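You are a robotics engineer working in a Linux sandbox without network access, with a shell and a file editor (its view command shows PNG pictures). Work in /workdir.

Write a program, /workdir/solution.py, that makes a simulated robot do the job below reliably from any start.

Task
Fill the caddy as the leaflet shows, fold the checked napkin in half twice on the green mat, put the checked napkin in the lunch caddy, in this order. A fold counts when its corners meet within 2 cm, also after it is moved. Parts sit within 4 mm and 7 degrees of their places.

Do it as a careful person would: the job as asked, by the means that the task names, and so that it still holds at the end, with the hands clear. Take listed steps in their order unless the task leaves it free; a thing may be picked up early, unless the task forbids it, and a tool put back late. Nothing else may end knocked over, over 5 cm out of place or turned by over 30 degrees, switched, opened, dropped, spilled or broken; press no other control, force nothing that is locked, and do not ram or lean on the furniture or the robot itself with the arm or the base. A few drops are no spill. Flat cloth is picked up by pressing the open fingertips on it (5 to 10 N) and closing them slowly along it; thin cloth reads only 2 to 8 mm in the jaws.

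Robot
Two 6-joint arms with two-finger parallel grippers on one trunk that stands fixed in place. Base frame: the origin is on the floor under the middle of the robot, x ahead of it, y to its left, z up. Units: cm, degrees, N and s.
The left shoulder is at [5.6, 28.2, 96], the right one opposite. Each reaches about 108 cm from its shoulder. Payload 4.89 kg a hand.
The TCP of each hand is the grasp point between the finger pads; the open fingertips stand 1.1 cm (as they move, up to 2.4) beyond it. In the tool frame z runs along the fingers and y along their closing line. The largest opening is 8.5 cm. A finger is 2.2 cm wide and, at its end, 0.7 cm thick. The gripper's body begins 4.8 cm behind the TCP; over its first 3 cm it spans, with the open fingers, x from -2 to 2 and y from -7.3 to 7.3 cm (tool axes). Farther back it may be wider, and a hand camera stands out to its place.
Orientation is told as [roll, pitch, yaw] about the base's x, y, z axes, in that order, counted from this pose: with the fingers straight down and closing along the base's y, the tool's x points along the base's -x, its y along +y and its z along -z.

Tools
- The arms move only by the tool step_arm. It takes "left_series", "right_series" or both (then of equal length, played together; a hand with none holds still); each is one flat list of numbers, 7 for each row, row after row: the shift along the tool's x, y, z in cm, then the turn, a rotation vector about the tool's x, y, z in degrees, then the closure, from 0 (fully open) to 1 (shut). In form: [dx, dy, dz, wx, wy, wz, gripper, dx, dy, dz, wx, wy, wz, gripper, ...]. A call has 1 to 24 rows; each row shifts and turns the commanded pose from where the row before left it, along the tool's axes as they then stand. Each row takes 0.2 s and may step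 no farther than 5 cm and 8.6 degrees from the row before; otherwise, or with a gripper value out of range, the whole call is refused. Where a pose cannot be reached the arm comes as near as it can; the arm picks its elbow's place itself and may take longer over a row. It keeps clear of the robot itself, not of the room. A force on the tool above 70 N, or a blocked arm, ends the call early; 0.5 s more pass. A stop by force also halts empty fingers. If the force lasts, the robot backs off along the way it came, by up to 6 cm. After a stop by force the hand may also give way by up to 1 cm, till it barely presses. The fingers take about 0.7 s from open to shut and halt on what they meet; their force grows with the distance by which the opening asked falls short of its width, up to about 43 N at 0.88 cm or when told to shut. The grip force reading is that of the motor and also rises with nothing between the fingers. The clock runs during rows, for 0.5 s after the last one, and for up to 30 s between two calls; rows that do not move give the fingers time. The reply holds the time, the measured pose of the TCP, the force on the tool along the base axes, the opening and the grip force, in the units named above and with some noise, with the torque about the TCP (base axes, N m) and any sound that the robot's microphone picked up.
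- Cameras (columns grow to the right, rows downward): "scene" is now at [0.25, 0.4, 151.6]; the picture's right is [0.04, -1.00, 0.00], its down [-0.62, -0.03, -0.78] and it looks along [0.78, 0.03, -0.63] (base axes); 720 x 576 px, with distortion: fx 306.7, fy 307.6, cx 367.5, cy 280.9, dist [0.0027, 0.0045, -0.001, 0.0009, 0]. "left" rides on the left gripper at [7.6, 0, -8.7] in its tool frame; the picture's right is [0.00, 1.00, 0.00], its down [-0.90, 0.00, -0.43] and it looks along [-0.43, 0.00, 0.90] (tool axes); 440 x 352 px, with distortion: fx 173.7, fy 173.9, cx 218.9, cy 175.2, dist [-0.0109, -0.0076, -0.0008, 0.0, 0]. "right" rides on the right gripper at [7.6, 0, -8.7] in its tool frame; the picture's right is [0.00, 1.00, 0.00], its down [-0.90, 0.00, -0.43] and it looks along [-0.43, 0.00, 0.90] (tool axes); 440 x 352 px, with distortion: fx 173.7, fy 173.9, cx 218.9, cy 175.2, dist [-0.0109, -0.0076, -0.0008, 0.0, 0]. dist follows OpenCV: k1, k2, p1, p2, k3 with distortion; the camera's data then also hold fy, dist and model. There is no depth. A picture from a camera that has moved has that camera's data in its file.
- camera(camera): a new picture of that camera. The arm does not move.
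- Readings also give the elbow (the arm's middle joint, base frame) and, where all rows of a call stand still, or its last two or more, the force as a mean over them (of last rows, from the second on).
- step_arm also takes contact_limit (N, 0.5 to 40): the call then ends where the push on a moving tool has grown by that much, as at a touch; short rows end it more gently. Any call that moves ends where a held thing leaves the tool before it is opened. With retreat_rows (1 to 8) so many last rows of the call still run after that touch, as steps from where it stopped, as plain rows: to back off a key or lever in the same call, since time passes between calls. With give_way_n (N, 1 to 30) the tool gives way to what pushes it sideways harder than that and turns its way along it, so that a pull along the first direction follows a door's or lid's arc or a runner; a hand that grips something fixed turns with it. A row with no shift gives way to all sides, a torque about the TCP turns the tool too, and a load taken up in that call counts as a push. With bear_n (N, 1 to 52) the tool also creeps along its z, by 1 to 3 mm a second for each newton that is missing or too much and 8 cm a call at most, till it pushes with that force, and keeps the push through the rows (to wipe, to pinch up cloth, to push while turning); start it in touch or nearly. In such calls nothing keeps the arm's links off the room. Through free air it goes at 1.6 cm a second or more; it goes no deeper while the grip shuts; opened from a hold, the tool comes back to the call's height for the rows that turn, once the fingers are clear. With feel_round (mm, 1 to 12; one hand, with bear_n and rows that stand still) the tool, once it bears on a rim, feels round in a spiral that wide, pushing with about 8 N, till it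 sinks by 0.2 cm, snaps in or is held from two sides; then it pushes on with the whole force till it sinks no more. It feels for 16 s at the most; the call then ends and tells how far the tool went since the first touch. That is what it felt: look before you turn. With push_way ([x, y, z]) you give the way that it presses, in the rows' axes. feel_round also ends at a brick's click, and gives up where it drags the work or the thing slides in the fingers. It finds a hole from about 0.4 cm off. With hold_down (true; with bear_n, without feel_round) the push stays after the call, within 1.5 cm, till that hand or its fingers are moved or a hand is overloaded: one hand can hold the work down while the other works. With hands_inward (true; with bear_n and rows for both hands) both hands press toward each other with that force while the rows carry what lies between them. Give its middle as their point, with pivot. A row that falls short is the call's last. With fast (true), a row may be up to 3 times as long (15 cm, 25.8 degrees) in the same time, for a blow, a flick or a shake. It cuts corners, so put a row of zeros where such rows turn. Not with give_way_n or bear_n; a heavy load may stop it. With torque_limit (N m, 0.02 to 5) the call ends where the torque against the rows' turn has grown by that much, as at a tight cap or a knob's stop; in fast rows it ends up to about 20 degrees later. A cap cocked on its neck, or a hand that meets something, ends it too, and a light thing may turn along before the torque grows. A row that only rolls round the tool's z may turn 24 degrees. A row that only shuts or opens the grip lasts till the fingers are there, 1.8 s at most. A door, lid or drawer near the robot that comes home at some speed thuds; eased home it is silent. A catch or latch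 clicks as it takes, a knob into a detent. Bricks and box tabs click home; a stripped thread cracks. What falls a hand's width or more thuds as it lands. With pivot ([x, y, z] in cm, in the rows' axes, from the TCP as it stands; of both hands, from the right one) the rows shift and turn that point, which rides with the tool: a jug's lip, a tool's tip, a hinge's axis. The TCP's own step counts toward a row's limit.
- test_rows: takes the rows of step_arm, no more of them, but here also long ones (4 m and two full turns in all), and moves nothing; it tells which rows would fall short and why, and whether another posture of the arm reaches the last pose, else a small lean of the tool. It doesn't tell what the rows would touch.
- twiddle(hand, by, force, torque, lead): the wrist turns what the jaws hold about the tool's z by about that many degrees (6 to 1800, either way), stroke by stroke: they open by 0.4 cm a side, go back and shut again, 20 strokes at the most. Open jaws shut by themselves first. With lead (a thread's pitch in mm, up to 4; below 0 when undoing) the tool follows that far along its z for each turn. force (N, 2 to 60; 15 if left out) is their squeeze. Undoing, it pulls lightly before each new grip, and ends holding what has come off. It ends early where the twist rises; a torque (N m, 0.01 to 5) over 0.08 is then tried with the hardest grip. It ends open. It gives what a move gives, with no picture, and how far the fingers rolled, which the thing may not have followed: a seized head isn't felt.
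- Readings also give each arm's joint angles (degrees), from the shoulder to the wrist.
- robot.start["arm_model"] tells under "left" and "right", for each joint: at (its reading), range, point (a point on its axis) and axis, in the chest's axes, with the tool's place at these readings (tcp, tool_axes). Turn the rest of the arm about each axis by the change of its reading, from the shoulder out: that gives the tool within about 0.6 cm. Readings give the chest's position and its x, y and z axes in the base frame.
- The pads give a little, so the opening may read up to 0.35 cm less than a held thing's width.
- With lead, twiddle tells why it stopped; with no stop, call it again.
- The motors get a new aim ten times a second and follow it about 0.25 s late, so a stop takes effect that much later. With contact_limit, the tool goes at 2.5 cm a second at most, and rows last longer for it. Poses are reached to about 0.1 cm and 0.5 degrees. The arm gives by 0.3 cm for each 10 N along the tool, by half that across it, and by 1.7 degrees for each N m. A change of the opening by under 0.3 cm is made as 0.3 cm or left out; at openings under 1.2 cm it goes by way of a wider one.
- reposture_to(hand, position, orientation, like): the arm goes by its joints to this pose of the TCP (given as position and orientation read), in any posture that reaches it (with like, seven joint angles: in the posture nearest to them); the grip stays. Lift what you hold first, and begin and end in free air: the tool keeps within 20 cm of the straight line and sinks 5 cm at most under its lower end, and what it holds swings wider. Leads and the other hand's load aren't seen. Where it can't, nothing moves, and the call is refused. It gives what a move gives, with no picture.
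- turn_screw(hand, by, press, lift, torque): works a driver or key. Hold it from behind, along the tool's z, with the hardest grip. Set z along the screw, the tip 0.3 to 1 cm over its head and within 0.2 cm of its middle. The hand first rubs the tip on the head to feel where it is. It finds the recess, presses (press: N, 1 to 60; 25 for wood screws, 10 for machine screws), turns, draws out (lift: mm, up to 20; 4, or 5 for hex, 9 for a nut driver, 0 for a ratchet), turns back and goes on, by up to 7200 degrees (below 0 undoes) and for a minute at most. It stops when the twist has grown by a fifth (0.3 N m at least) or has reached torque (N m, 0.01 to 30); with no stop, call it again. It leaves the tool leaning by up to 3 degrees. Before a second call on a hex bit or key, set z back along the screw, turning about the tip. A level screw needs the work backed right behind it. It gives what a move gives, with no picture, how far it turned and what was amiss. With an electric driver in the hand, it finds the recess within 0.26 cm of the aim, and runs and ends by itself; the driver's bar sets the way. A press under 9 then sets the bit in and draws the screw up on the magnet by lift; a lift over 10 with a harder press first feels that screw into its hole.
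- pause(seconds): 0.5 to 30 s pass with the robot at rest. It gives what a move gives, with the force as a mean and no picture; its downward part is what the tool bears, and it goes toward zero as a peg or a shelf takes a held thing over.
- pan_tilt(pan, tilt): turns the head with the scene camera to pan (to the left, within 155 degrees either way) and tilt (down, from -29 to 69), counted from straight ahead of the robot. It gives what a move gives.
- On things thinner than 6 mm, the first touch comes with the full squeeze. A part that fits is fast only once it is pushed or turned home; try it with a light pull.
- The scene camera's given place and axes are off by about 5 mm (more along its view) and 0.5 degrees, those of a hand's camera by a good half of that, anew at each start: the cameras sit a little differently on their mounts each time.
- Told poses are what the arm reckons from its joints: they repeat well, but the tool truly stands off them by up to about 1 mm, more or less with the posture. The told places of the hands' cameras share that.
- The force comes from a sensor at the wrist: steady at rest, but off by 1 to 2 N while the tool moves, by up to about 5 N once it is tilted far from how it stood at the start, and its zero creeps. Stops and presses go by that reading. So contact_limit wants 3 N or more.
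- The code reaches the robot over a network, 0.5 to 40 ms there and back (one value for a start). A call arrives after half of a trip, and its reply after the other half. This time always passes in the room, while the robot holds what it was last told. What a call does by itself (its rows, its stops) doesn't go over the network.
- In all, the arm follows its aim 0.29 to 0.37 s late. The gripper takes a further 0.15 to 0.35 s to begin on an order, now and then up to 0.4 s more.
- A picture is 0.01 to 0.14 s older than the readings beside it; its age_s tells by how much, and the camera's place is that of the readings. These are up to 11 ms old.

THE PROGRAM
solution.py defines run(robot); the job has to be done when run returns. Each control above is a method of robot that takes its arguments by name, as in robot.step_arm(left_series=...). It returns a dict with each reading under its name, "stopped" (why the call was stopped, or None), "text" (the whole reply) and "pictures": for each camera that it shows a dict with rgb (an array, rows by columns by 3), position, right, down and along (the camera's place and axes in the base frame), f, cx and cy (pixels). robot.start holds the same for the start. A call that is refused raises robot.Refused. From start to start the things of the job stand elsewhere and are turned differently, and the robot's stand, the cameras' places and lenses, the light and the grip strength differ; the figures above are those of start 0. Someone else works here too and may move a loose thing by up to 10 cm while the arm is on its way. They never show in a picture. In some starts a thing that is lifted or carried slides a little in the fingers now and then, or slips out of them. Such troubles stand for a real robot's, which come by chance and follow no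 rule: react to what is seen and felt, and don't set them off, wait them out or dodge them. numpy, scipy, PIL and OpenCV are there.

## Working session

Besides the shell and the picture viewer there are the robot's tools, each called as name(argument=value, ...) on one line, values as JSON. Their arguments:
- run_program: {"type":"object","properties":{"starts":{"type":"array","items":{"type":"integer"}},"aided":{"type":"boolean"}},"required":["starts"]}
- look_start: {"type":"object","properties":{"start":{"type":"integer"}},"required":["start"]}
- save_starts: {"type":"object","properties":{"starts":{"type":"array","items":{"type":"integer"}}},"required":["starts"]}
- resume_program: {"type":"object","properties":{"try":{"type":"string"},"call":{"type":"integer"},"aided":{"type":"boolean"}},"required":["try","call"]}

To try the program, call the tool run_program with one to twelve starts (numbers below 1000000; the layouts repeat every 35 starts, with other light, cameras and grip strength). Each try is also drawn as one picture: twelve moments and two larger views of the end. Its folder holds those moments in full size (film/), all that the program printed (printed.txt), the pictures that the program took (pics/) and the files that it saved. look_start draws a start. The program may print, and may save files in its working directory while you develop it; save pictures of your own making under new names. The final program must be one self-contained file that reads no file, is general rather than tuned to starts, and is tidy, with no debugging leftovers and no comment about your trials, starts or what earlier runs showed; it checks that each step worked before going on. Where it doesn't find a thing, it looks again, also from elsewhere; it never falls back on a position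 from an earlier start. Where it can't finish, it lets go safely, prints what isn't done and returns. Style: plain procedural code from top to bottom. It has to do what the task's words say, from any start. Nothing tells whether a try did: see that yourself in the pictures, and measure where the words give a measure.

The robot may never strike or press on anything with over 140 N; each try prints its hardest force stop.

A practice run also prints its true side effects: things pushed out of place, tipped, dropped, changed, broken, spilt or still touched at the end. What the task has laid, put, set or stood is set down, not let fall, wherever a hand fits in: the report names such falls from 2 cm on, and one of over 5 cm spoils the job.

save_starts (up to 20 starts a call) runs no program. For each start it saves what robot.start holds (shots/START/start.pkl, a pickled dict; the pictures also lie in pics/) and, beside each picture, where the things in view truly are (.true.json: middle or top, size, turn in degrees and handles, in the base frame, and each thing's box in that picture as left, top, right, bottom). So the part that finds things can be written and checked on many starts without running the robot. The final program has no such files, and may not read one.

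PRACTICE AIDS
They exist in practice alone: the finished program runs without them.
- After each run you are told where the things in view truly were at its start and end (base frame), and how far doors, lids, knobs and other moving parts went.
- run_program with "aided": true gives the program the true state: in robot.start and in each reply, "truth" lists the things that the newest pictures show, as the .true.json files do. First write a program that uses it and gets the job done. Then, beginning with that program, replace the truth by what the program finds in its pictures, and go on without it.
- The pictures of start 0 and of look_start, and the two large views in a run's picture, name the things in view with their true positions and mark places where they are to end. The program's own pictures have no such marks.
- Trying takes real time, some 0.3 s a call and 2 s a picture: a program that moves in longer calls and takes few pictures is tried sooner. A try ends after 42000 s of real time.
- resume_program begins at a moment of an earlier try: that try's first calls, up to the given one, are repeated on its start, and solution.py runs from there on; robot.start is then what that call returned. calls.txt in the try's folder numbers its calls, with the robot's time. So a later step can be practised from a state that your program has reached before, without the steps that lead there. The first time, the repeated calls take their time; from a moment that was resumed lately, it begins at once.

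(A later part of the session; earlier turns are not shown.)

View /workdir/dev/a.png

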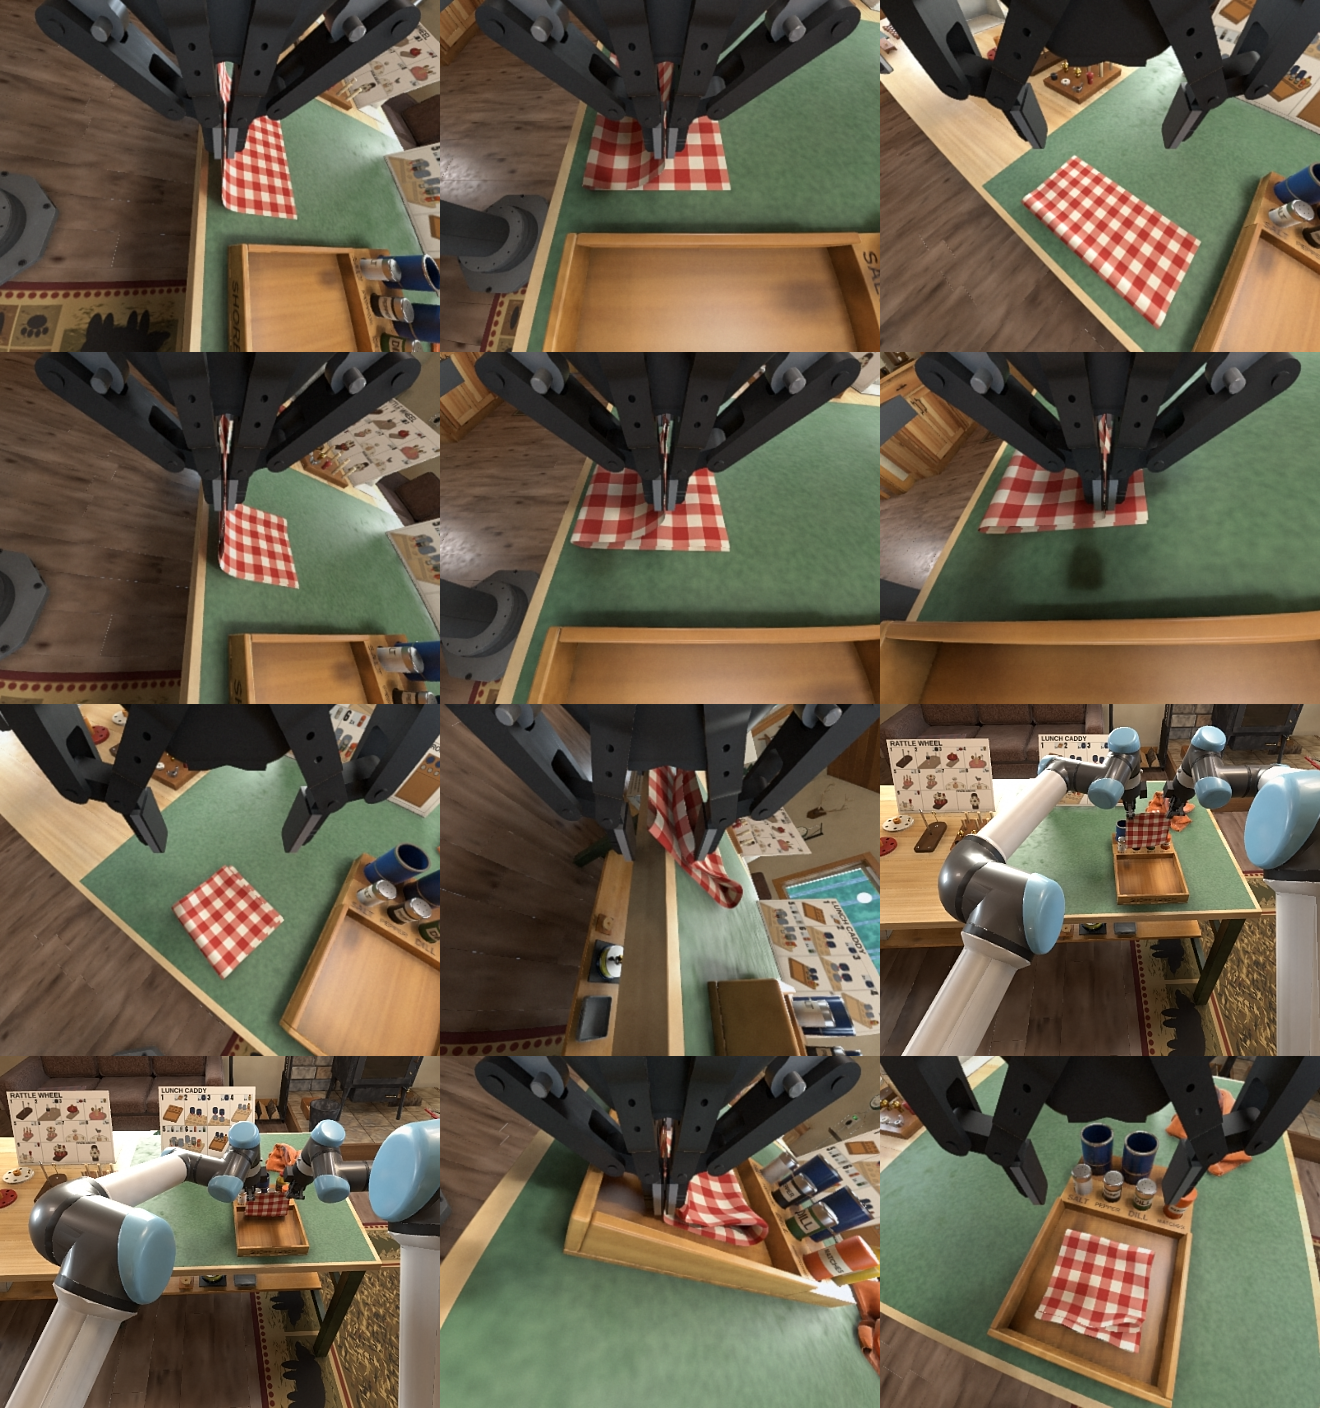

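```bash
cd /workdir; ls; ls src dev; wc -l src/*; cat src/a_head.py src/b_motion.py
```

```text
__pycache__
dev
pics
runs
shots
solution.py
src
start0
dev:
a.png
b.png
base.py
c.png
colstat.py
crop.py
fitdims.py
harness.py
hooks.py
kin.py
mk.sh
moments
mont.py
nlog.py
ortho.py
p1_motion.py
prof.py
summ.py
t.py
t1.py
t10.py
t11.py
t12.py
t13.py
t2.py
t3.py
t4.py
t5.py
t6.py
t7.py
t8.py
t9.py
x0.py
x1.py
x2.py
x3.py
x4.py
x5.py
x_cloth.py
x_fill.py
x_pinch.py
x_run.py
xp.py
zoom.py

src:
a_head.py
b_motion.py
c_vision.py
d_fill.py
e_napkin.py
z_run.py
   57 src/a_head.py
  137 src/b_motion.py
  328 src/c_vision.py
  293 src/d_fill.py
  193 src/e_napkin.py
    9 src/z_run.py
 1017 total
"""Fill the lunch caddy, fold the checked napkin twice and lay it in the caddy's tray.

Lengths are in cm, angles in degrees, places in the robot's base frame unless said otherwise.
"""
import cv2
import numpy as np
from scipy.ndimage import gaussian_filter1d
from scipy.optimize import least_squares
from scipy.spatial.transform import Rotation

UP = np.array([0.0, 0.0, 1.0])
FINGERS_DOWN = np.diag([-1.0, 1.0, -1.0])
HANDS = ('left', 'right')
ARM_BASE = {'left': np.array([6.0, 42.0, 96.0]), 'right': np.array([6.0, -42.0, 96.0])}
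WIDE = 8.5

# The caddy in its own frame: origin on the mat under its middle, x toward the end with the holes.
CADDY_HALF = np.array([17.5, 11.3])
RIM, BLOCK_TOP, FLOOR = 4.0, 2.9, 0.6
BLOCK_FRONT = 4.12
HOLES = {'left cup': (14.0, 7.38, 2.82), 'middle cup': (14.0, 0.0, 2.82), 'oil': (14.0, -7.38, 2.12),
         'salt': (7.92, 8.08, 1.68), 'pepper': (7.92, 2.69, 1.68), 'dill': (7.92, -2.69, 1.68),
         'matches': (7.92, -8.08, 1.68)}

# The leaflet's steps: what goes into which hole, and how high its foot then stands.
LEAFLET = [('cup', 'left cup', FLOOR), ('cup', 'middle cup', FLOOR),
           ('cup', 'left cup', FLOOR + 4.1), ('cup', 'middle cup', FLOOR + 4.1), ('oil', 'oil', FLOOR),
           ('salt', 'salt', FLOOR), ('pepper', 'pepper', FLOOR), ('dill', 'dill', FLOOR),
           ('matches', 'matches', FLOOR)]

# Parts are round. rings: (height, radius, from, to) of their edges, in degrees round from the side in view;
# sides: (from, to, radius); patches: (height, radius, colour); hold: height of the grasp point over the foot.
SHAKER = dict(radius=1.56, height=6.7, hold=5.6, sides=[(0.5, 5.2, 1.52), (5.7, 6.3, 1.52)],
              rings=[(0.03, 1.48, 6, 66), (5.46, 1.56, 6, 66), (6.58, 1.46, 100, 174)])
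PARTS = {
    'cup': dict(radius=2.68, height=5.0, hold=4.9, sides=[(1.2, 4.4, 2.66)],
                rings=[(0.0, 2.27, 4, 36), (4.75, 2.7, 6, 66), (4.91, 2.34, 6, 66), (4.92, 2.36, 100, 174),
                       (4.95, 2.68, 70, 130)],
                patches=[(1.8, 2.68, 'blue'), (3.0, 2.68, 'blue'), (4.1, 2.68, 'blue'), (5.0, 1.2, 'blue')]),
    'oil': dict(radius=2.0, height=9.7, hold=6.6, sides=[(0.6, 6.3, 1.97), (8.8, 9.5, 1.02)],
                rings=[(0.08, 1.93, 6, 66), (8.51, 0.98, 10, 60), (9.68, 0.96, 105, 170)],
                patches=[(1.2, 2.0, 'yellow'), (2.6, 2.0, 'yellow'), (7.1, 1.7, 'yellow'), (9.7, 0.3, 'red')]),
    'matches': dict(radius=1.6, height=7.6, hold=6.6, sides=[(0.5, 5.8, 1.52), (6.3, 7.3, 1.63)],
                    rings=[(0.02, 1.5, 6, 66), (7.48, 1.57, 100, 174)],
                    patches=[(1.0, 1.56, 'orange'), (2.0, 1.56, 'orange'), (3.1, 1.56, 'orange'),
                             (6.7, 1.65, 'orange')]),
    **{kind: dict(SHAKER, patches=[(0.9, 1.56, colour), (1.8, 1.56, colour), (2.7, 1.56, colour), (6.6, 0.7, 'grey')])
       for kind, colour in (('salt', 'grey'), ('pepper', 'black'), ('dill', 'green'))}}

# Colours, each a stretch between two shades: log of red/green, blue/green and brightness, against the mat's.
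COLOURS = {'mat': ((0, 0, -0.8), (0, 0, 0.3)), 'blue': ((-0.05, 0.17, -0.8), (-0.1, 0.85, -1.6)),
           'black': ((0.07, -0.05, -1.2), (0.07, -0.05, -2.2)), 'green': ((-0.13, -0.17, -0.9), (-0.3, -0.45, -1.2)),
           'grey': ((0.15, 0.09, -0.5), (0.25, 0.2, 0.7)), 'yellow': ((0.1, -0.25, -0.8), (0.45, -1.3, -0.5)),
           'orange': ((0.68, -0.3, -0.8), (1.05, -0.8, -0.6)), 'red': ((0.6, 0.17, 0.1), (1.3, 0.05, -0.5)),
           'wood': ((0.25, -0.04, 0.45), (0.55, -0.35, 0.0))}

state = {}


# ---------------------------------------------------------------- moving the arms

def unit(vector):
    return np.asarray(vector, float) / np.linalg.norm(vector)


def turned(axis, angle):
    return Rotation.from_rotvec(np.asarray(axis, float) * angle, degrees=True).as_matrix()


def bearing(vector):
    return float(np.degrees(np.arctan2(vector[1], vector[0])))


def hand_axes(tilt=0.0, heading=0.0):
    """Tool axes with the fingers leaning by tilt toward heading and closing across that heading."""
    return Rotation.from_euler('yz', [-tilt, heading], degrees=True).as_matrix() @ FINGERS_DOWN


def reading(hand, name):
    return state['reply'][f'{hand}_{name}']


def measured(hand):
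    axes = Rotation.from_euler('xyz', reading(hand, 'orientation'), degrees=True).as_matrix() @ FINGERS_DOWN
    return np.array(reading(hand, 'position'), float), axes


def tip_depth(width):
    """How far the fingertips stand beyond the grasp point at this opening."""
    return np.sqrt(5.75 ** 2 - (width / 2 - 0.57) ** 2) - 3.3


def spare_reach(hand, position, axes):
    """The length of arm that a pose leaves unused."""
    wrist = position - 24.2 * axes[:, 2] - ARM_BASE[hand]
    offset = 13.4 if hand == 'right' else -13.4
    swing = np.arctan2(wrist[1], wrist[0]) - np.arcsin(offset / max(np.hypot(*wrist[:2]), 14))
    normal = np.array([-np.sin(swing), np.cos(swing), 0])
    return 81.7 - np.linalg.norm(wrist - offset * normal - 10 * unit(np.cross(axes[:, 2], normal)))


def within_reach(hand, position, axes):
    """The pose, drawn back toward the arm's base as far as is needed to reach it."""
    position = np.array(position, float)
    inward = unit((ARM_BASE[hand] - position) * [1, 1, 0])
    while spare_reach(hand, position, axes) < 1.0:
        position = position + 0.5 * inward
    return position, axes


def hand_balls(width):
    """Balls (x, y, z, radius in the tool frame) that cover the gripper and, last, its wrist and camera."""
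    h, tip = width / 2, tip_depth(width)
    half = [(x, h + r, tip - back, r) for x in (-0.8, 0, 0.8)
            for back, r in ((0.3, 0.37), (1.0, 0.42), (1.8, 0.5), (2.6, 0.58), (3.4, 0.68))]
    half += [(x, h + 0.8, tip - 4.5, 0.7) for x in (-1.3, 0, 1.3)]
    half += [(x, h + 1.7, tip - 4.4, 0.7) for x in (-0.6, 0.6)]
    half += [(x, y, z, 0.75) for x in (-0.6, 0.6) for y, z in np.linspace((h + 2.5, tip - 5.1), (6.2, -7.8), 5)]
    half += [(x, y, z, 0.7) for x in (-1.3, 1.3) for y, z in np.linspace((h + 0.8, tip - 4.5), (1.3, -7.7), 5)]
    body = [(0, 0, -7, 2.2), (0, 0, -10, 4.1), (0, 0, -14, 4.2), (0, 0, -19, 4.6), (8.2, 0, -10, 2.4), (5, 0, -11, 1.3)]
    return np.array(half + [(x, -y, z, r) for x, y, z, r in half] + body)


def clearance(position, axes, width, posts):
    """The least gap between the hand and upright cylinders (x, y, radius, top)."""
    balls = hand_balls(width)
    centres = position + balls[:, :3] @ axes.T
    posts = np.array(posts, float).reshape(-1, 4)
    beside = np.linalg.norm(centres[:, None, :2] - posts[:, :2], axis=2) - posts[:, 2]
    above = centres[:, None, 2] - posts[:, 3]
    gap = np.hypot(np.maximum(beside, 0), np.maximum(above, 0)) + np.minimum(np.maximum(beside, above), 0)
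    return (gap - balls[:, 3:]).min(initial=99.0)


def play(robot, ways, **options):
    """Run ways (hand: list of position, axes, opening) together; returns why they were stopped, or None."""
    last = {hand: measured(hand) for hand in ways}
    for first in range(0, len(next(iter(ways.values()))), 24):
        series = {}
        for hand, way in ways.items():
            rows = []
            for position, axes, width in way[first:first + 24]:
                here, here_axes = last[hand]
                rows += [*here_axes.T @ (position - here),
                         *Rotation.from_matrix(here_axes.T @ axes).as_rotvec(degrees=True), 1 - width / WIDE]
                last[hand], state['width'][hand] = (position, axes), width
            series[f'{hand}_series'] = [float(number) for number in rows]
        state['reply'] = robot.step_arm(**series, **options)
        if state['reply']['stopped']:
            if 'as much as was asked' not in state['reply']['stopped']: log('STOP', state['reply']['stopped'])  #DBG
            return state['reply']['stopped']
    for hand in ways:  #DBG
        if 'bear_n' not in options and np.linalg.norm(measured(hand)[0] - last[hand][0]) > 0.5: log('STRAYED', hand, measured(hand)[0] - last[hand][0], [l for l in state['reply']['text'].split('\n') if ': [' not in l and len(l) > 40])  #DBG
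    return None


def move(robot, routes, step=3.5, width=None, rest=1, **options):
    """Take each hand through its poses (hand: list of position, axes), all hands reaching theirs together."""
    ways = {hand: [] for hand in routes}
    last = {hand: measured(hand) for hand in routes}
    for poses in zip(*routes.values()):
        changes = {hand: (np.asarray(position, float) - last[hand][0],
                          Rotation.from_matrix(last[hand][1].T @ axes).as_rotvec(degrees=True))
                   for hand, (position, axes) in zip(routes, poses)}
        rows = max(max(np.linalg.norm(offset) / step, np.linalg.norm(turn) / 7.5) for offset, turn in changes.values())
        for hand, (offset, turn) in changes.items():
            position, axes = last[hand]
            opening = state['width'][hand] if width is None else width
            ways[hand] += [(position + offset * share, axes @ turned(turn, share), opening)
                           for share in np.linspace(0, 1, int(rows) + 2)[1:]]
            last[hand] = ways[hand][-1][:2]
    return play(robot, {hand: way + way[-1:] * rest for hand, way in ways.items()}, **options)


def shift(robot, hands, offset, **options):
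    """Move the hands by an offset without turning them."""
    return move(robot, {hand: [(measured(hand)[0] + offset, measured(hand)[1])] for hand in hands}, **options)


def set_jaws(robot, hands, widths, **options):
    return play(robot, {hand: [(*measured(hand), width) for width in widths] for hand in hands}, **options)


def travel(robot, hand, position, axes, width=None, height=15.0):
    """Go to a pose with an empty hand, at a height over the mat that clears everything on it."""
    here, here_axes = measured(hand)
    position, axes = within_reach(hand, position, axes)
    height += state['table']
    if here[2] < height - 1:
        move(robot, {hand: [within_reach(hand, [*here[:2], height], here_axes)]}, step=3.0, rest=0)
    route = [within_reach(hand, [*position[:2], height], axes)] if position[2] < height - 1 else []
    move(robot, {hand: route + [(position, axes)]}, step=4.0, width=width, rest=2)
    if np.linalg.norm(measured(hand)[0] - position) > 0.5:
        move(robot, {hand: [(position, axes)]})
```

```bash
cd /workdir; cat src/e_napkin.py src/z_run.py; cat dev/x4.py dev/x0.py dev/xp.py dev/mk.sh dev/hooks.py
```

```text
# ---------------------------------------------------------------- seeing the napkin

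def from_above(pic, image, grid):
    """An image of the picture's size, resampled on a level grid; zero where the picture shows nothing."""
    pixels = project(pic, grid).astype(np.float32)
    return cv2.remap(np.asarray(image * pic['free'], np.float32), pixels[..., 0], pixels[..., 1], cv2.INTER_LINEAR)


def largest_patch(mask, weights, gap):
    """The heaviest connected patch of a mask, after holes and necks up to gap cells wide are taken out."""
    brush = cv2.getStructuringElement(cv2.MORPH_ELLIPSE, (gap, gap))
    mask = cv2.morphologyEx(cv2.morphologyEx(mask.astype(np.uint8), cv2.MORPH_CLOSE, brush), cv2.MORPH_OPEN, brush)
    labels = cv2.connectedComponents(mask)[1]
    return (labels == np.bincount(labels.ravel(), (weights * mask).ravel()).argmax()) & (mask > 0)


def napkin_in(pic, height=0.15):
    """The napkin's outline: its points, its corners (near right first, counter-clockwise) and its area; or None."""
    grid = table_grid((state['edge'] + 0.6, state['caddy'][1] - 25), state['caddy'][:2] + [42, 72], 0.15, height)
    red, white = (from_above(pic, pic['colours'][name], grid) for name in ('red', 'grey'))
    by_red = cv2.dilate((red > 0.5).astype(np.uint8), np.ones((25, 25)))
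    patch = largest_patch(red + white * by_red > 0.5, red, 5)
    if (red * patch).sum() * 0.15 ** 2 < 25:
        return None
    border = max(cv2.findContours(patch.astype(np.uint8), cv2.RETR_EXTERNAL, cv2.CHAIN_APPROX_NONE)[0], key=len)
    rows, columns = border[:, 0, 1], border[:, 0, 0]
    in_view = cv2.erode(from_above(pic, 1, grid), np.ones((7, 7)))[rows, columns] > 0.99
    points = grid[rows, columns, :2]
    corners = cv2.boxPoints(cv2.minAreaRect(points.astype(np.float32))).astype(float)
    corners = corners[np.argsort([bearing(corner - corners.mean(0)) for corner in corners])]
    for reach in (2.0, 1.0, 0.5):
        lines = []
        for first, second in zip(corners, np.roll(corners, -1, 0)):
            along, length = unit(second - first), np.linalg.norm(second - first)
            ahead, aside = (points - first) @ along, (points - first) @ [along[1], -along[0]]
            near = in_view & (np.abs(aside) < reach) & (ahead > 1) & (ahead < length - 1)
            if near.sum() > 25:
                line = cv2.fitLine(points[near].astype(np.float32), cv2.DIST_L1, 0, 0.01, 0.01).ravel()
                along, first = line[:2], line[2:]
            lines.append([along[1], -along[0], along[1] * first[0] - along[0] * first[1]])
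        lines = np.array(lines)
        corners = np.array([np.linalg.lstsq(lines[[k - 1, k], :2], lines[[k - 1, k], 2], rcond=None)[0] for k in range(4)])
    quad = corners.astype(np.float32)
    stray = np.array([cv2.pointPolygonTest(quad, tuple(point), True) for point in points[in_view]])
    return dict(points=points, corners=corners, centre=corners.mean(0), area=cv2.contourArea(border) * 0.15 ** 2,
                sides=np.linalg.norm(np.roll(corners, -1, 0) - corners, axis=1), seen=in_view.mean(),
                stray=np.abs(stray).max(initial=0))


def viewing_pose(hand, spot, distance):
    """The most upright pose within reach from which a hand's camera sees a spot on the mat past the fingers."""
    for tilt in range(0, 46, 3):
        axes = hand_axes(tilt, bearing(spot - ARM_BASE[hand][:2]))
        position = [*spot, state['table']] - axes @ (np.array([7.6, 0, -8.7]) + distance * unit([-0.17, 0, 1]))
        if spare_reach(hand, position, axes) > 1.5:
            break
    return position, axes


def look_at_napkin(robot, hand, spot, distance=38.0):
    """The napkin's outline, looked for at a spot and then around it till it is wholly in view; or None."""
    napkin = None
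    for offset in ((0, 0), (0, 0), (-10, -15), (5, 15), (0, 0)):
        spot = napkin['centre'] if napkin else spot + offset
        travel(robot, hand, *viewing_pose(hand, spot, distance), WIDE)
        napkin = napkin_in(take(robot, hand))
        log('napkin', napkin and [napkin[key] for key in ('sides', 'area', 'seen', 'stray')], napkin and napkin['corners'].round(1).tolist())  #DBG
        if napkin and napkin['seen'] > 0.85:
            break
        distance += 4
    return napkin


def find_mat_edge(robot):
    """How far ahead of the robot the mat begins, left of the caddy."""
    travel(robot, 'right', *viewing_pose('right', state['caddy'][:2] + [-18, 22], 36), WIDE)
    pic = take(robot)
    grid = table_grid(state['caddy'][:2] + [-36, 16], state['caddy'][:2] + [0, 30], 0.2)
    green = from_above(pic, pic['colours']['mat'], grid).sum(1) / np.maximum(from_above(pic, 1, grid).sum(1), 10)
    return grid[np.argmax(gaussian_filter1d(green, 2) > 0.5), 0, 0]


# ---------------------------------------------------------------- handling the napkin

def tip_pose(tip, axes, width):
    return np.asarray(tip, float) - axes[:, 2] * tip_depth(width), axes


def fingertips(hand):
    position, axes = measured(hand)
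    return position + axes[:, 2] * tip_depth(max(reading(hand, 'grip_width'), 0))


def stand_by(robot, hand):
    """Take an empty hand up and out of the other one's way and view."""
    place, heading = ((-14, 62, 22), -60) if hand == 'left' else ((-20, -6, 22), 50)
    travel(robot, hand, on_caddy(place), hand_axes(0, heading), WIDE)


def hover(spot, axes, width, height):
    """The pose that has the lowest edge of the fingertips so high over a spot of the mat."""
    edge = 1.1 * axes[:, 0] * np.sign(axes[2, 0]) * min(abs(axes[2, 0]) / 0.1, 1)
    return tip_pose([*spot, state['table'] + height] + edge, axes, width)


def drag(robot, hand, stations):
    """Press the open fingertips on the cloth at the first station (spot, heading) and slide it through the others."""
    poses = [tip_pose([*spot, state['table'] + 0.8], hand_axes(0, heading), WIDE) for spot, heading in stations]
    travel(robot, hand, poses[0][0] + UP * 5, poses[0][1], WIDE, 10)
    move(robot, {hand: poses[:1]}, step=2.0)
    set_jaws(robot, [hand], [WIDE] * 5, bear_n=5)
    for position, axes in poses[1:]:
        move(robot, {hand: [([*position[:2], measured(hand)[0][2]], axes)]}, step=1.5, bear_n=5)
    shift(robot, [hand], UP * 6, step=2.0, rest=0)


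def pinch(robot, grips, width):
    """Pinch the cloth up with each hand at its spot and axes; True if all of them hold it."""
    for hand, (spot, axes) in grips.items():
        position = hover(spot, axes, width, 5)[0]
        travel(robot, hand, position - 2 * axes[:, 2], axes, width, 10)
    move(robot, {hand: [hover(spot, axes, width, 0.5)] for hand, (spot, axes) in grips.items()}, step=2.0)
    closing = list(np.arange(width - P['pace'], 1.3, -P['pace']))  #DBG
    set_jaws(robot, grips, [width] * 4 + closing + [0, 0], bear_n=P['force'])
    if state['reply']['stopped']:
        set_jaws(robot, grips, [0, 0])
    log('pinched', [reading(hand, 'grip_width') for hand in grips], [fingertips(hand) for hand in grips])  #DBG
    return cloth_held(grips)


def cloth_held(hands):
    return all(reading(hand, 'grip_width') > 0.11 for hand in hands)


def lay_down(robot, end, hang, slide, floor, lean):
    """Lift the pinched cloth till it hangs, and lay it toward the robot so that the fingertips finish at end."""
    tips = {hand: fingertips(hand) for hand in HANDS}
    middle = np.mean(list(tips.values()), axis=0)
    upright = {hand: measured(hand)[1] for hand in HANDS}

    def poses(hand, stations):
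        return [tip_pose(tips[hand] - middle + [x, y, state['table'] + z], turned([0, 1, 0], -angle) @ upright[hand], 0)
                for x, y, z, angle in stations]

    start = (end[0] + hang + slide, end[1])
    top = hang + (RIM + 2.0 if floor else 1.0)
    legs = [[(*middle[:2], top, 20)], [(*start, top, 20)], np.linspace((*start, floor + hang + 0.7, 20), (*end, floor + 1.2, lean), 6)]
    log('reach', [min(spare_reach(hand, *pose) for leg in legs for pose in poses(hand, leg)) for hand in HANDS])  #DBG
    for leg in legs:
        move(robot, {hand: poses(hand, leg) for hand in HANDS}, step=1.5, rest=2)
        log('  held', [reading(hand, 'grip_width') for hand in HANDS], [reading(hand, 'force') for hand in HANDS])  #DBG
        peek(robot)  #DBG
    peek(robot, 'right')  #DBG
    set_jaws(robot, HANDS, [1.6, 1.6])
    away = ([-1.0, 0, 2], [-1.5, 0, 9]) if floor else ([-2.5, 0, 1], [-4, 0, 8])
    move(robot, {hand: [(measured(hand)[0] + offset, measured(hand)[1]) for offset in away] for hand in HANDS}, step=1.2)


def grips_along(right_end, left_end, splay):
    """Where and how each hand pinches a line across the cloth, leaning outward by splay or as its reach needs."""
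    grips = {}
    for hand, end, other in (('left', left_end, right_end), ('right', right_end, left_end)):
        inward = unit(other - end)
        for tilt in range(splay, 25, 3):
            grips[hand] = (end + P['inset'] * inward, hand_axes(tilt, bearing(inward)))
            if spare_reach(hand, *hover(*grips[hand], 0, 0)) > 0.7:
                break
        log('grip', hand, grips[hand][0], tilt)  #DBG
    return grips


def halve(robot, napkin, splay, width, slide):
    """Fold the napkin across its length: lift it by its middle line, and lay both halves down as they hang."""
    corners = napkin['corners']
    held = pinch(robot, grips_along(corners[:2].mean(0), corners[2:].mean(0), splay), width)
    peek(robot); peek(robot, 'left'); peek(robot, 'right')  #DBG
    if held:
        hang = 15 - width / 2
        lay_down(robot, (state['mat edge'] + 2.5 + width / 2, napkin['centre'][1]), hang, slide, 0, 40)
    return held


def stow(robot, napkin):
    """Pinch the folded napkin along its near edge and lay it in the caddy's tray."""
    corners = napkin['corners']
    inward = unit(corners[1:3].mean(0) - corners[[0, 3]].mean(0)) * P['stow inset']
    held = pinch(robot, grips_along(corners[0] + inward, corners[3] + inward, 12), P['stow width'])
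    peek(robot); peek(robot, 'left'); peek(robot, 'right')  #DBG
    if held:
        lay_down(robot, on_caddy([-12.5, 0, 0])[:2], 12.5, 2.0, FLOOR, 22)
    return held


def run(robot):
    state.update({'reply': robot.start, 'width': {hand: WIDE for hand in HANDS}, 'mount': np.zeros(6), 'table': 74.0,
                  'mat colour': np.array([120, 145, 105], np.float32), 'seated': 0, 'loose': []})
    move(robot, {'left': [([58, 50, 104], hand_axes())]})
    if not fill_caddy(robot):
        print('Not done: the caddy is not filled.')
        return

def leaning(hand, lean, splay=0):
    return turned([0, 1, 0], -lean) @ hand_axes(splay, -90 if hand == 'left' else 90)

def sweep(robot, spots, stations, splay, **options):
    """Take both hands' fingertips from their spots through stations: (ahead, height, lean)."""
    return move(robot, {hand: [tip_pose([spot[0] + ahead, spot[1], state['table'] + height], leaning(hand, lean, splay), 0)
                               for ahead, height, lean in stations] for hand, spot in spots.items()}, **options)

def note(robot, tag):
    log(tag, 'w', [reading(h, 'grip_width') for h in HANDS], [fingertips(h).round(1) for h in HANDS]); return peek(robot)

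def feel_edge(robot, y):
    A = leaning('right', 65)
    travel(robot, 'right', *tip_pose([state['mat edge'] - 8, y, 86], A, 0), 0)
    move(robot, {'right': [tip_pose([state['mat edge'] - 4, y, 72.8], A, 0)]})
    shift(robot, ['right'], [5, 0, 0], step=0.2, rest=0, contact_limit=4)
    state['edge'] = fingertips('right')[0] + 0.1
    log('mat edge', state['mat edge'], 'table edge', state['edge'], state['caddy'][0] - 22.3)
    shift(robot, ['right'], [-4, 0, 0])

def take_edge(robot, c, splay, length):
    spots = {'right': np.array([state['edge'], c[0][1] + 1.5]), 'left': np.array([state['edge'], c[3][1] - 1.5])}
    gap = 0.3 + 1.1 * np.sin(np.radians(splay))
    def scooping(hand, ahead, height, width):
        axes = leaning(hand, 55, splay)
        lower = np.array([spots[hand][0] + ahead, spots[hand][1], state['table'] + height])
        return (*tip_pose(lower + axes[:, 1] * np.sign(axes[2, 1]) * width / 2, axes, width), width)
    for hand in HANDS:
        travel(robot, hand, *scooping(hand, -3.4, 6, 4.5), 10)
    move(robot, {hand: [scooping(hand, *station, 4.5)[:2] for station in ((-3.4, -2.5), (-gap, -2.5))] for hand in HANDS}, step=1.2)
    peek(robot, 'right')
    stations = [*np.linspace((-gap, -2.5, 4.5), (-gap, 0, 3.5), 5), *np.linspace((-gap, 0, 3.5), (-gap, 0, 1.4), 4), *[(-gap, 0, 0)] * 4]
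    play(robot, {hand: [scooping(hand, *station) for station in stations] for hand in HANDS})
    note(robot, 'taken'); peek(robot, 'right'); peek(robot, 'left')
    if min(reading(h, 'grip_width') for h in HANDS) < 0.03: raise SystemExit
    return spots, state['edge'] - gap - ((c[1][0] + c[2][0]) / 2 - length)

def fold(robot, c, splay):
    spots, bite = take_edge(robot, c, splay, 30)
    bite += 0.3
    hang = 15 - bite
    log('bite', bite)
    sweep(robot, spots, [(-0.5, 3, 50), (-2, hang, 25)], splay, step=1.2, rest=2); c = note(robot, 'lifted'); peek(robot, 'right')
    xb = np.sort(c[:, 0])[2:].mean() - state['edge']
    log('bottom at', xb)
    sweep(robot, spots, [(xb - 15, hang, 15), (xb - bite - 5, 5.5, 0)], splay, step=1.2); c = note(robot, 'over'); peek(robot, 'right')
    xb = np.sort(c[:, 0])[2:].mean() - state['edge']
    log('reach', [spare_reach(h, *tip_pose([state['edge'] + xb - bite, spots[h][1], 75], leaning(h, -12, splay), 0)) for h in HANDS])
    sweep(robot, spots, [(xb - bite - 0.5, 1.0, -12)], splay, step=1.0); note(robot, 'down'); peek(robot, 'right')
    set_jaws(robot, HANDS, [1.3, 1.3]); note(robot, 'open')
    sweep(robot, spots, [(xb - bite + 2.5, 1.4, -5), (xb - bite + 3.5, 7, 5)], splay, step=1.0); note(robot, 'FOLDED')
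    stand_by(robot, 'left')
    return look_at_napkin(robot, 'right', np.array([state['edge'] + 11, (spots['left'][1] + spots['right'][1]) / 2]), 32)

def stow(robot, c, length):
    spots, bite = take_edge(robot, c, 8, length)
    hang = length - bite - 0.3
    sweep(robot, spots, [(0, 3, 50), (2, hang + 6, 20)], 8, step=1.2, rest=2); note(robot, 'lifted')
    end = on_caddy([-11.5, 0, 0]); dy = end[1] - (spots['left'][1] + spots['right'][1]) / 2
    spots = {h: np.array([end[0], s[1] + dy]) for h, s in spots.items()}
    sweep(robot, spots, [(hang + 1, hang + 6, 20)], 8, step=2, rest=2); note(robot, 'over')
    sweep(robot, spots, [(hang + 1, hang + FLOOR + 0.6, 20), (hang - 4, hang + FLOOR - 2.0, 22)], 8, step=1.2, rest=0); note(robot, 'touching')
    sweep(robot, spots, [(0, FLOOR + 1.2, 30)], 8, step=1.2); note(robot, 'down'); peek(robot, 'right')
    set_jaws(robot, HANDS, [1.5, 1.5])
    sweep(robot, spots, [(-2, FLOOR + 2.5, 20), (-2.5, 9, 15)], 8, step=1.0); note(robot, 'STOWED')
    stand_by(robot, 'left')
    look_at_napkin(robot, 'right', on_caddy([-6.3, 0, 0])[:2], 28)

def to_edge(robot, stations):
    stand_by(robot, 'right')
    drag(robot, 'left', stations)
    stand_by(robot, 'left')
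    napkin = look_at_napkin(robot, 'right', np.array([state['edge'] + 12, stations[-1][0][1]]))
    if napkin['stray'] > 2: raise SystemExit
    return napkin['corners']

def run(robot):
    restore(robot)
    state['mat edge'] = find_mat_edge(robot)
    y0 = state['caddy'][1] + 11.3 + 5
    feel_edge(robot, y0)
    c = peek(robot)[[1, 2, 3, 0], :2]
    near = (c[0] + c[3]) / 2; inward = unit(c.mean(0) - near)
    c = to_edge(robot, [(near + 6 * inward, bearing(inward)), ([state['edge'] - 2.1 + 6, y0 + 15], 0)])
    napkin = fold(robot, c, 0)
    c = napkin['corners']; inward = unit(c[1:3].mean(0) - c[[0, 3]].mean(0)); E = state['edge']
    c = to_edge(robot, [(napkin['centre'], bearing(inward)), ([E + 17, y0 + 15], 0), ([E + 17, y0 + 15], -90), ([E - 2.1 + 15, y0 + 10], -90)])
    napkin = fold(robot, c, 8)
    c = napkin['corners']; inward = unit(c[1:3].mean(0) - c[[0, 3]].mean(0)); length = napkin['sides'][[0, 2]].mean()
    c = to_edge(robot, [(napkin['centre'], bearing(inward) + 90), ([E + 12, y0 + 10], 90), ([E + 12, y0 + 10], 0), ([E + 12, y0 + 10], -90), ([E - 2.3 + length / 2, y0 + 10], -90)])
    stow(robot, c, length)

P = dict(width=4.5, pace=0.6, force=7, inset=1.8)
def peek(robot, cam='scene'):
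    for t in (lambda tr: tr['things'] if isinstance(tr, dict) else tr)(robot.camera(camera=cam).get('truth') or []):
        if t['name'] == 'checked napkin': return np.array(t['own_corners'])
def restore(robot):
    import glob, pickle
    t = robot.start['time_s']
    for f in sorted(glob.glob('/workdir/dev/moments/*.pkl')):
        d = pickle.load(open(f, 'rb'))
        if abs(d['r']['time_s'] - t) < 0.3:
            state.update(d['state']); state['reply'] = robot.start; state['seated'] = 9
            return
    raise SystemExit('no moment')
P.update(slide=3)
#!/bin/bash
# mk.sh dev [extra files] | final
cd /workdir
if [ "$1" = final ]; then cat src/[a-z]_*.py | grep -v '#DBG' > solution.py; else shift; cat src/[a-z]_*.py "$@" dev/hooks.py > solution.py; fi
python -m py_compile solution.py && wc -l solution.py


# ---- development hooks
import pickle as _pickle, time as _time
np.set_printoptions(precision=2, suppress=True, linewidth=200)
_KIND = {'enamel cup': 'cup', 'oil bottle': 'oil', 'salt shaker': 'salt', 'pepper shaker': 'pepper', 'dill shaker': 'dill', 'match safe': 'matches'}
_dev = {'calls': 0, 'truth': [], 'file': None}
def _fmt(a):
    if isinstance(a, (float, np.floating)): return f'{a:.2f}'
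    if isinstance(a, (tuple, list)): return '(' + ' '.join(_fmt(b) for b in a) + ')'
    return str(a)
def log(*a):
    with open('log.txt', 'a') as f: f.write(f"{_dev['calls']:3d} {state['reply'].get('time_s', 0):6.1f} " + ' '.join(_fmt(b) for b in a) + '\n')
def report_loose():
    log('LOOSE', [(k, f[:2], a[2]) for k, f, a in state['loose']])
class _Proxy:
    def __init__(s, robot): s.r = robot; s.start = robot.start; s.Refused = robot.Refused
    def __getattr__(s, name):
        def call(**k):
            _dev['calls'] += 1
            r = getattr(s.r, name)(**k)
            if name == 'camera':
                tr = r.get('truth'); tr = (tr['things'] if isinstance(tr, dict) else tr) or []
                _dev['truth'] = tr
                _pickle.dump({'pic': r['pictures'][k['camera']], 'cam': k['camera'], 'truth': tr, 'state': {a: b for a, b in state.items() if a != 'reply'},
                              'r': {a: b for a, b in state['reply'].items() if a not in ('pictures', 'truth')}}, open(f"c{_dev['calls']:03d}.pkl", 'wb'))
                for t in tr:
                    if t['name'] in _KIND and 'centre' in t and k['camera'] == 'right':
                        p, A = measured('right'); d = np.array(t['centre']) - p
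                        if np.linalg.norm(d) < 5.5 or t['tilt'] > 2: log('   true', _KIND[t['name']], t['centre'], 'rel', d, 'tilt', t['tilt'], 'yaw', t['yaw'])
                    if t['name'] == 'checked napkin' and state['seated'] == 9:
                        c = np.array(t['own_corners']); dd = lambda i, j: float(np.linalg.norm(c[i] - c[j]))
                        log('   true napkin', t['own_corners'], 'top', t['top_z'], 'open', t['lies_open'], 'pairs', dd(0, 3), dd(1, 2), 'all', max(dd(i, j) for i in range(4) for j in range(4)))
            else:
                heard = [l for l in r.get('text', '').split('\n') if 'thud' in l or 'click' in l or 'sound' in l]
                if heard: log('HEARD', heard)
            return r
        return call
_run = run
def run(robot):
    t = _time.time()
    try: _run(_Proxy(robot))
    finally: log('END real', _time.time() - t)
```

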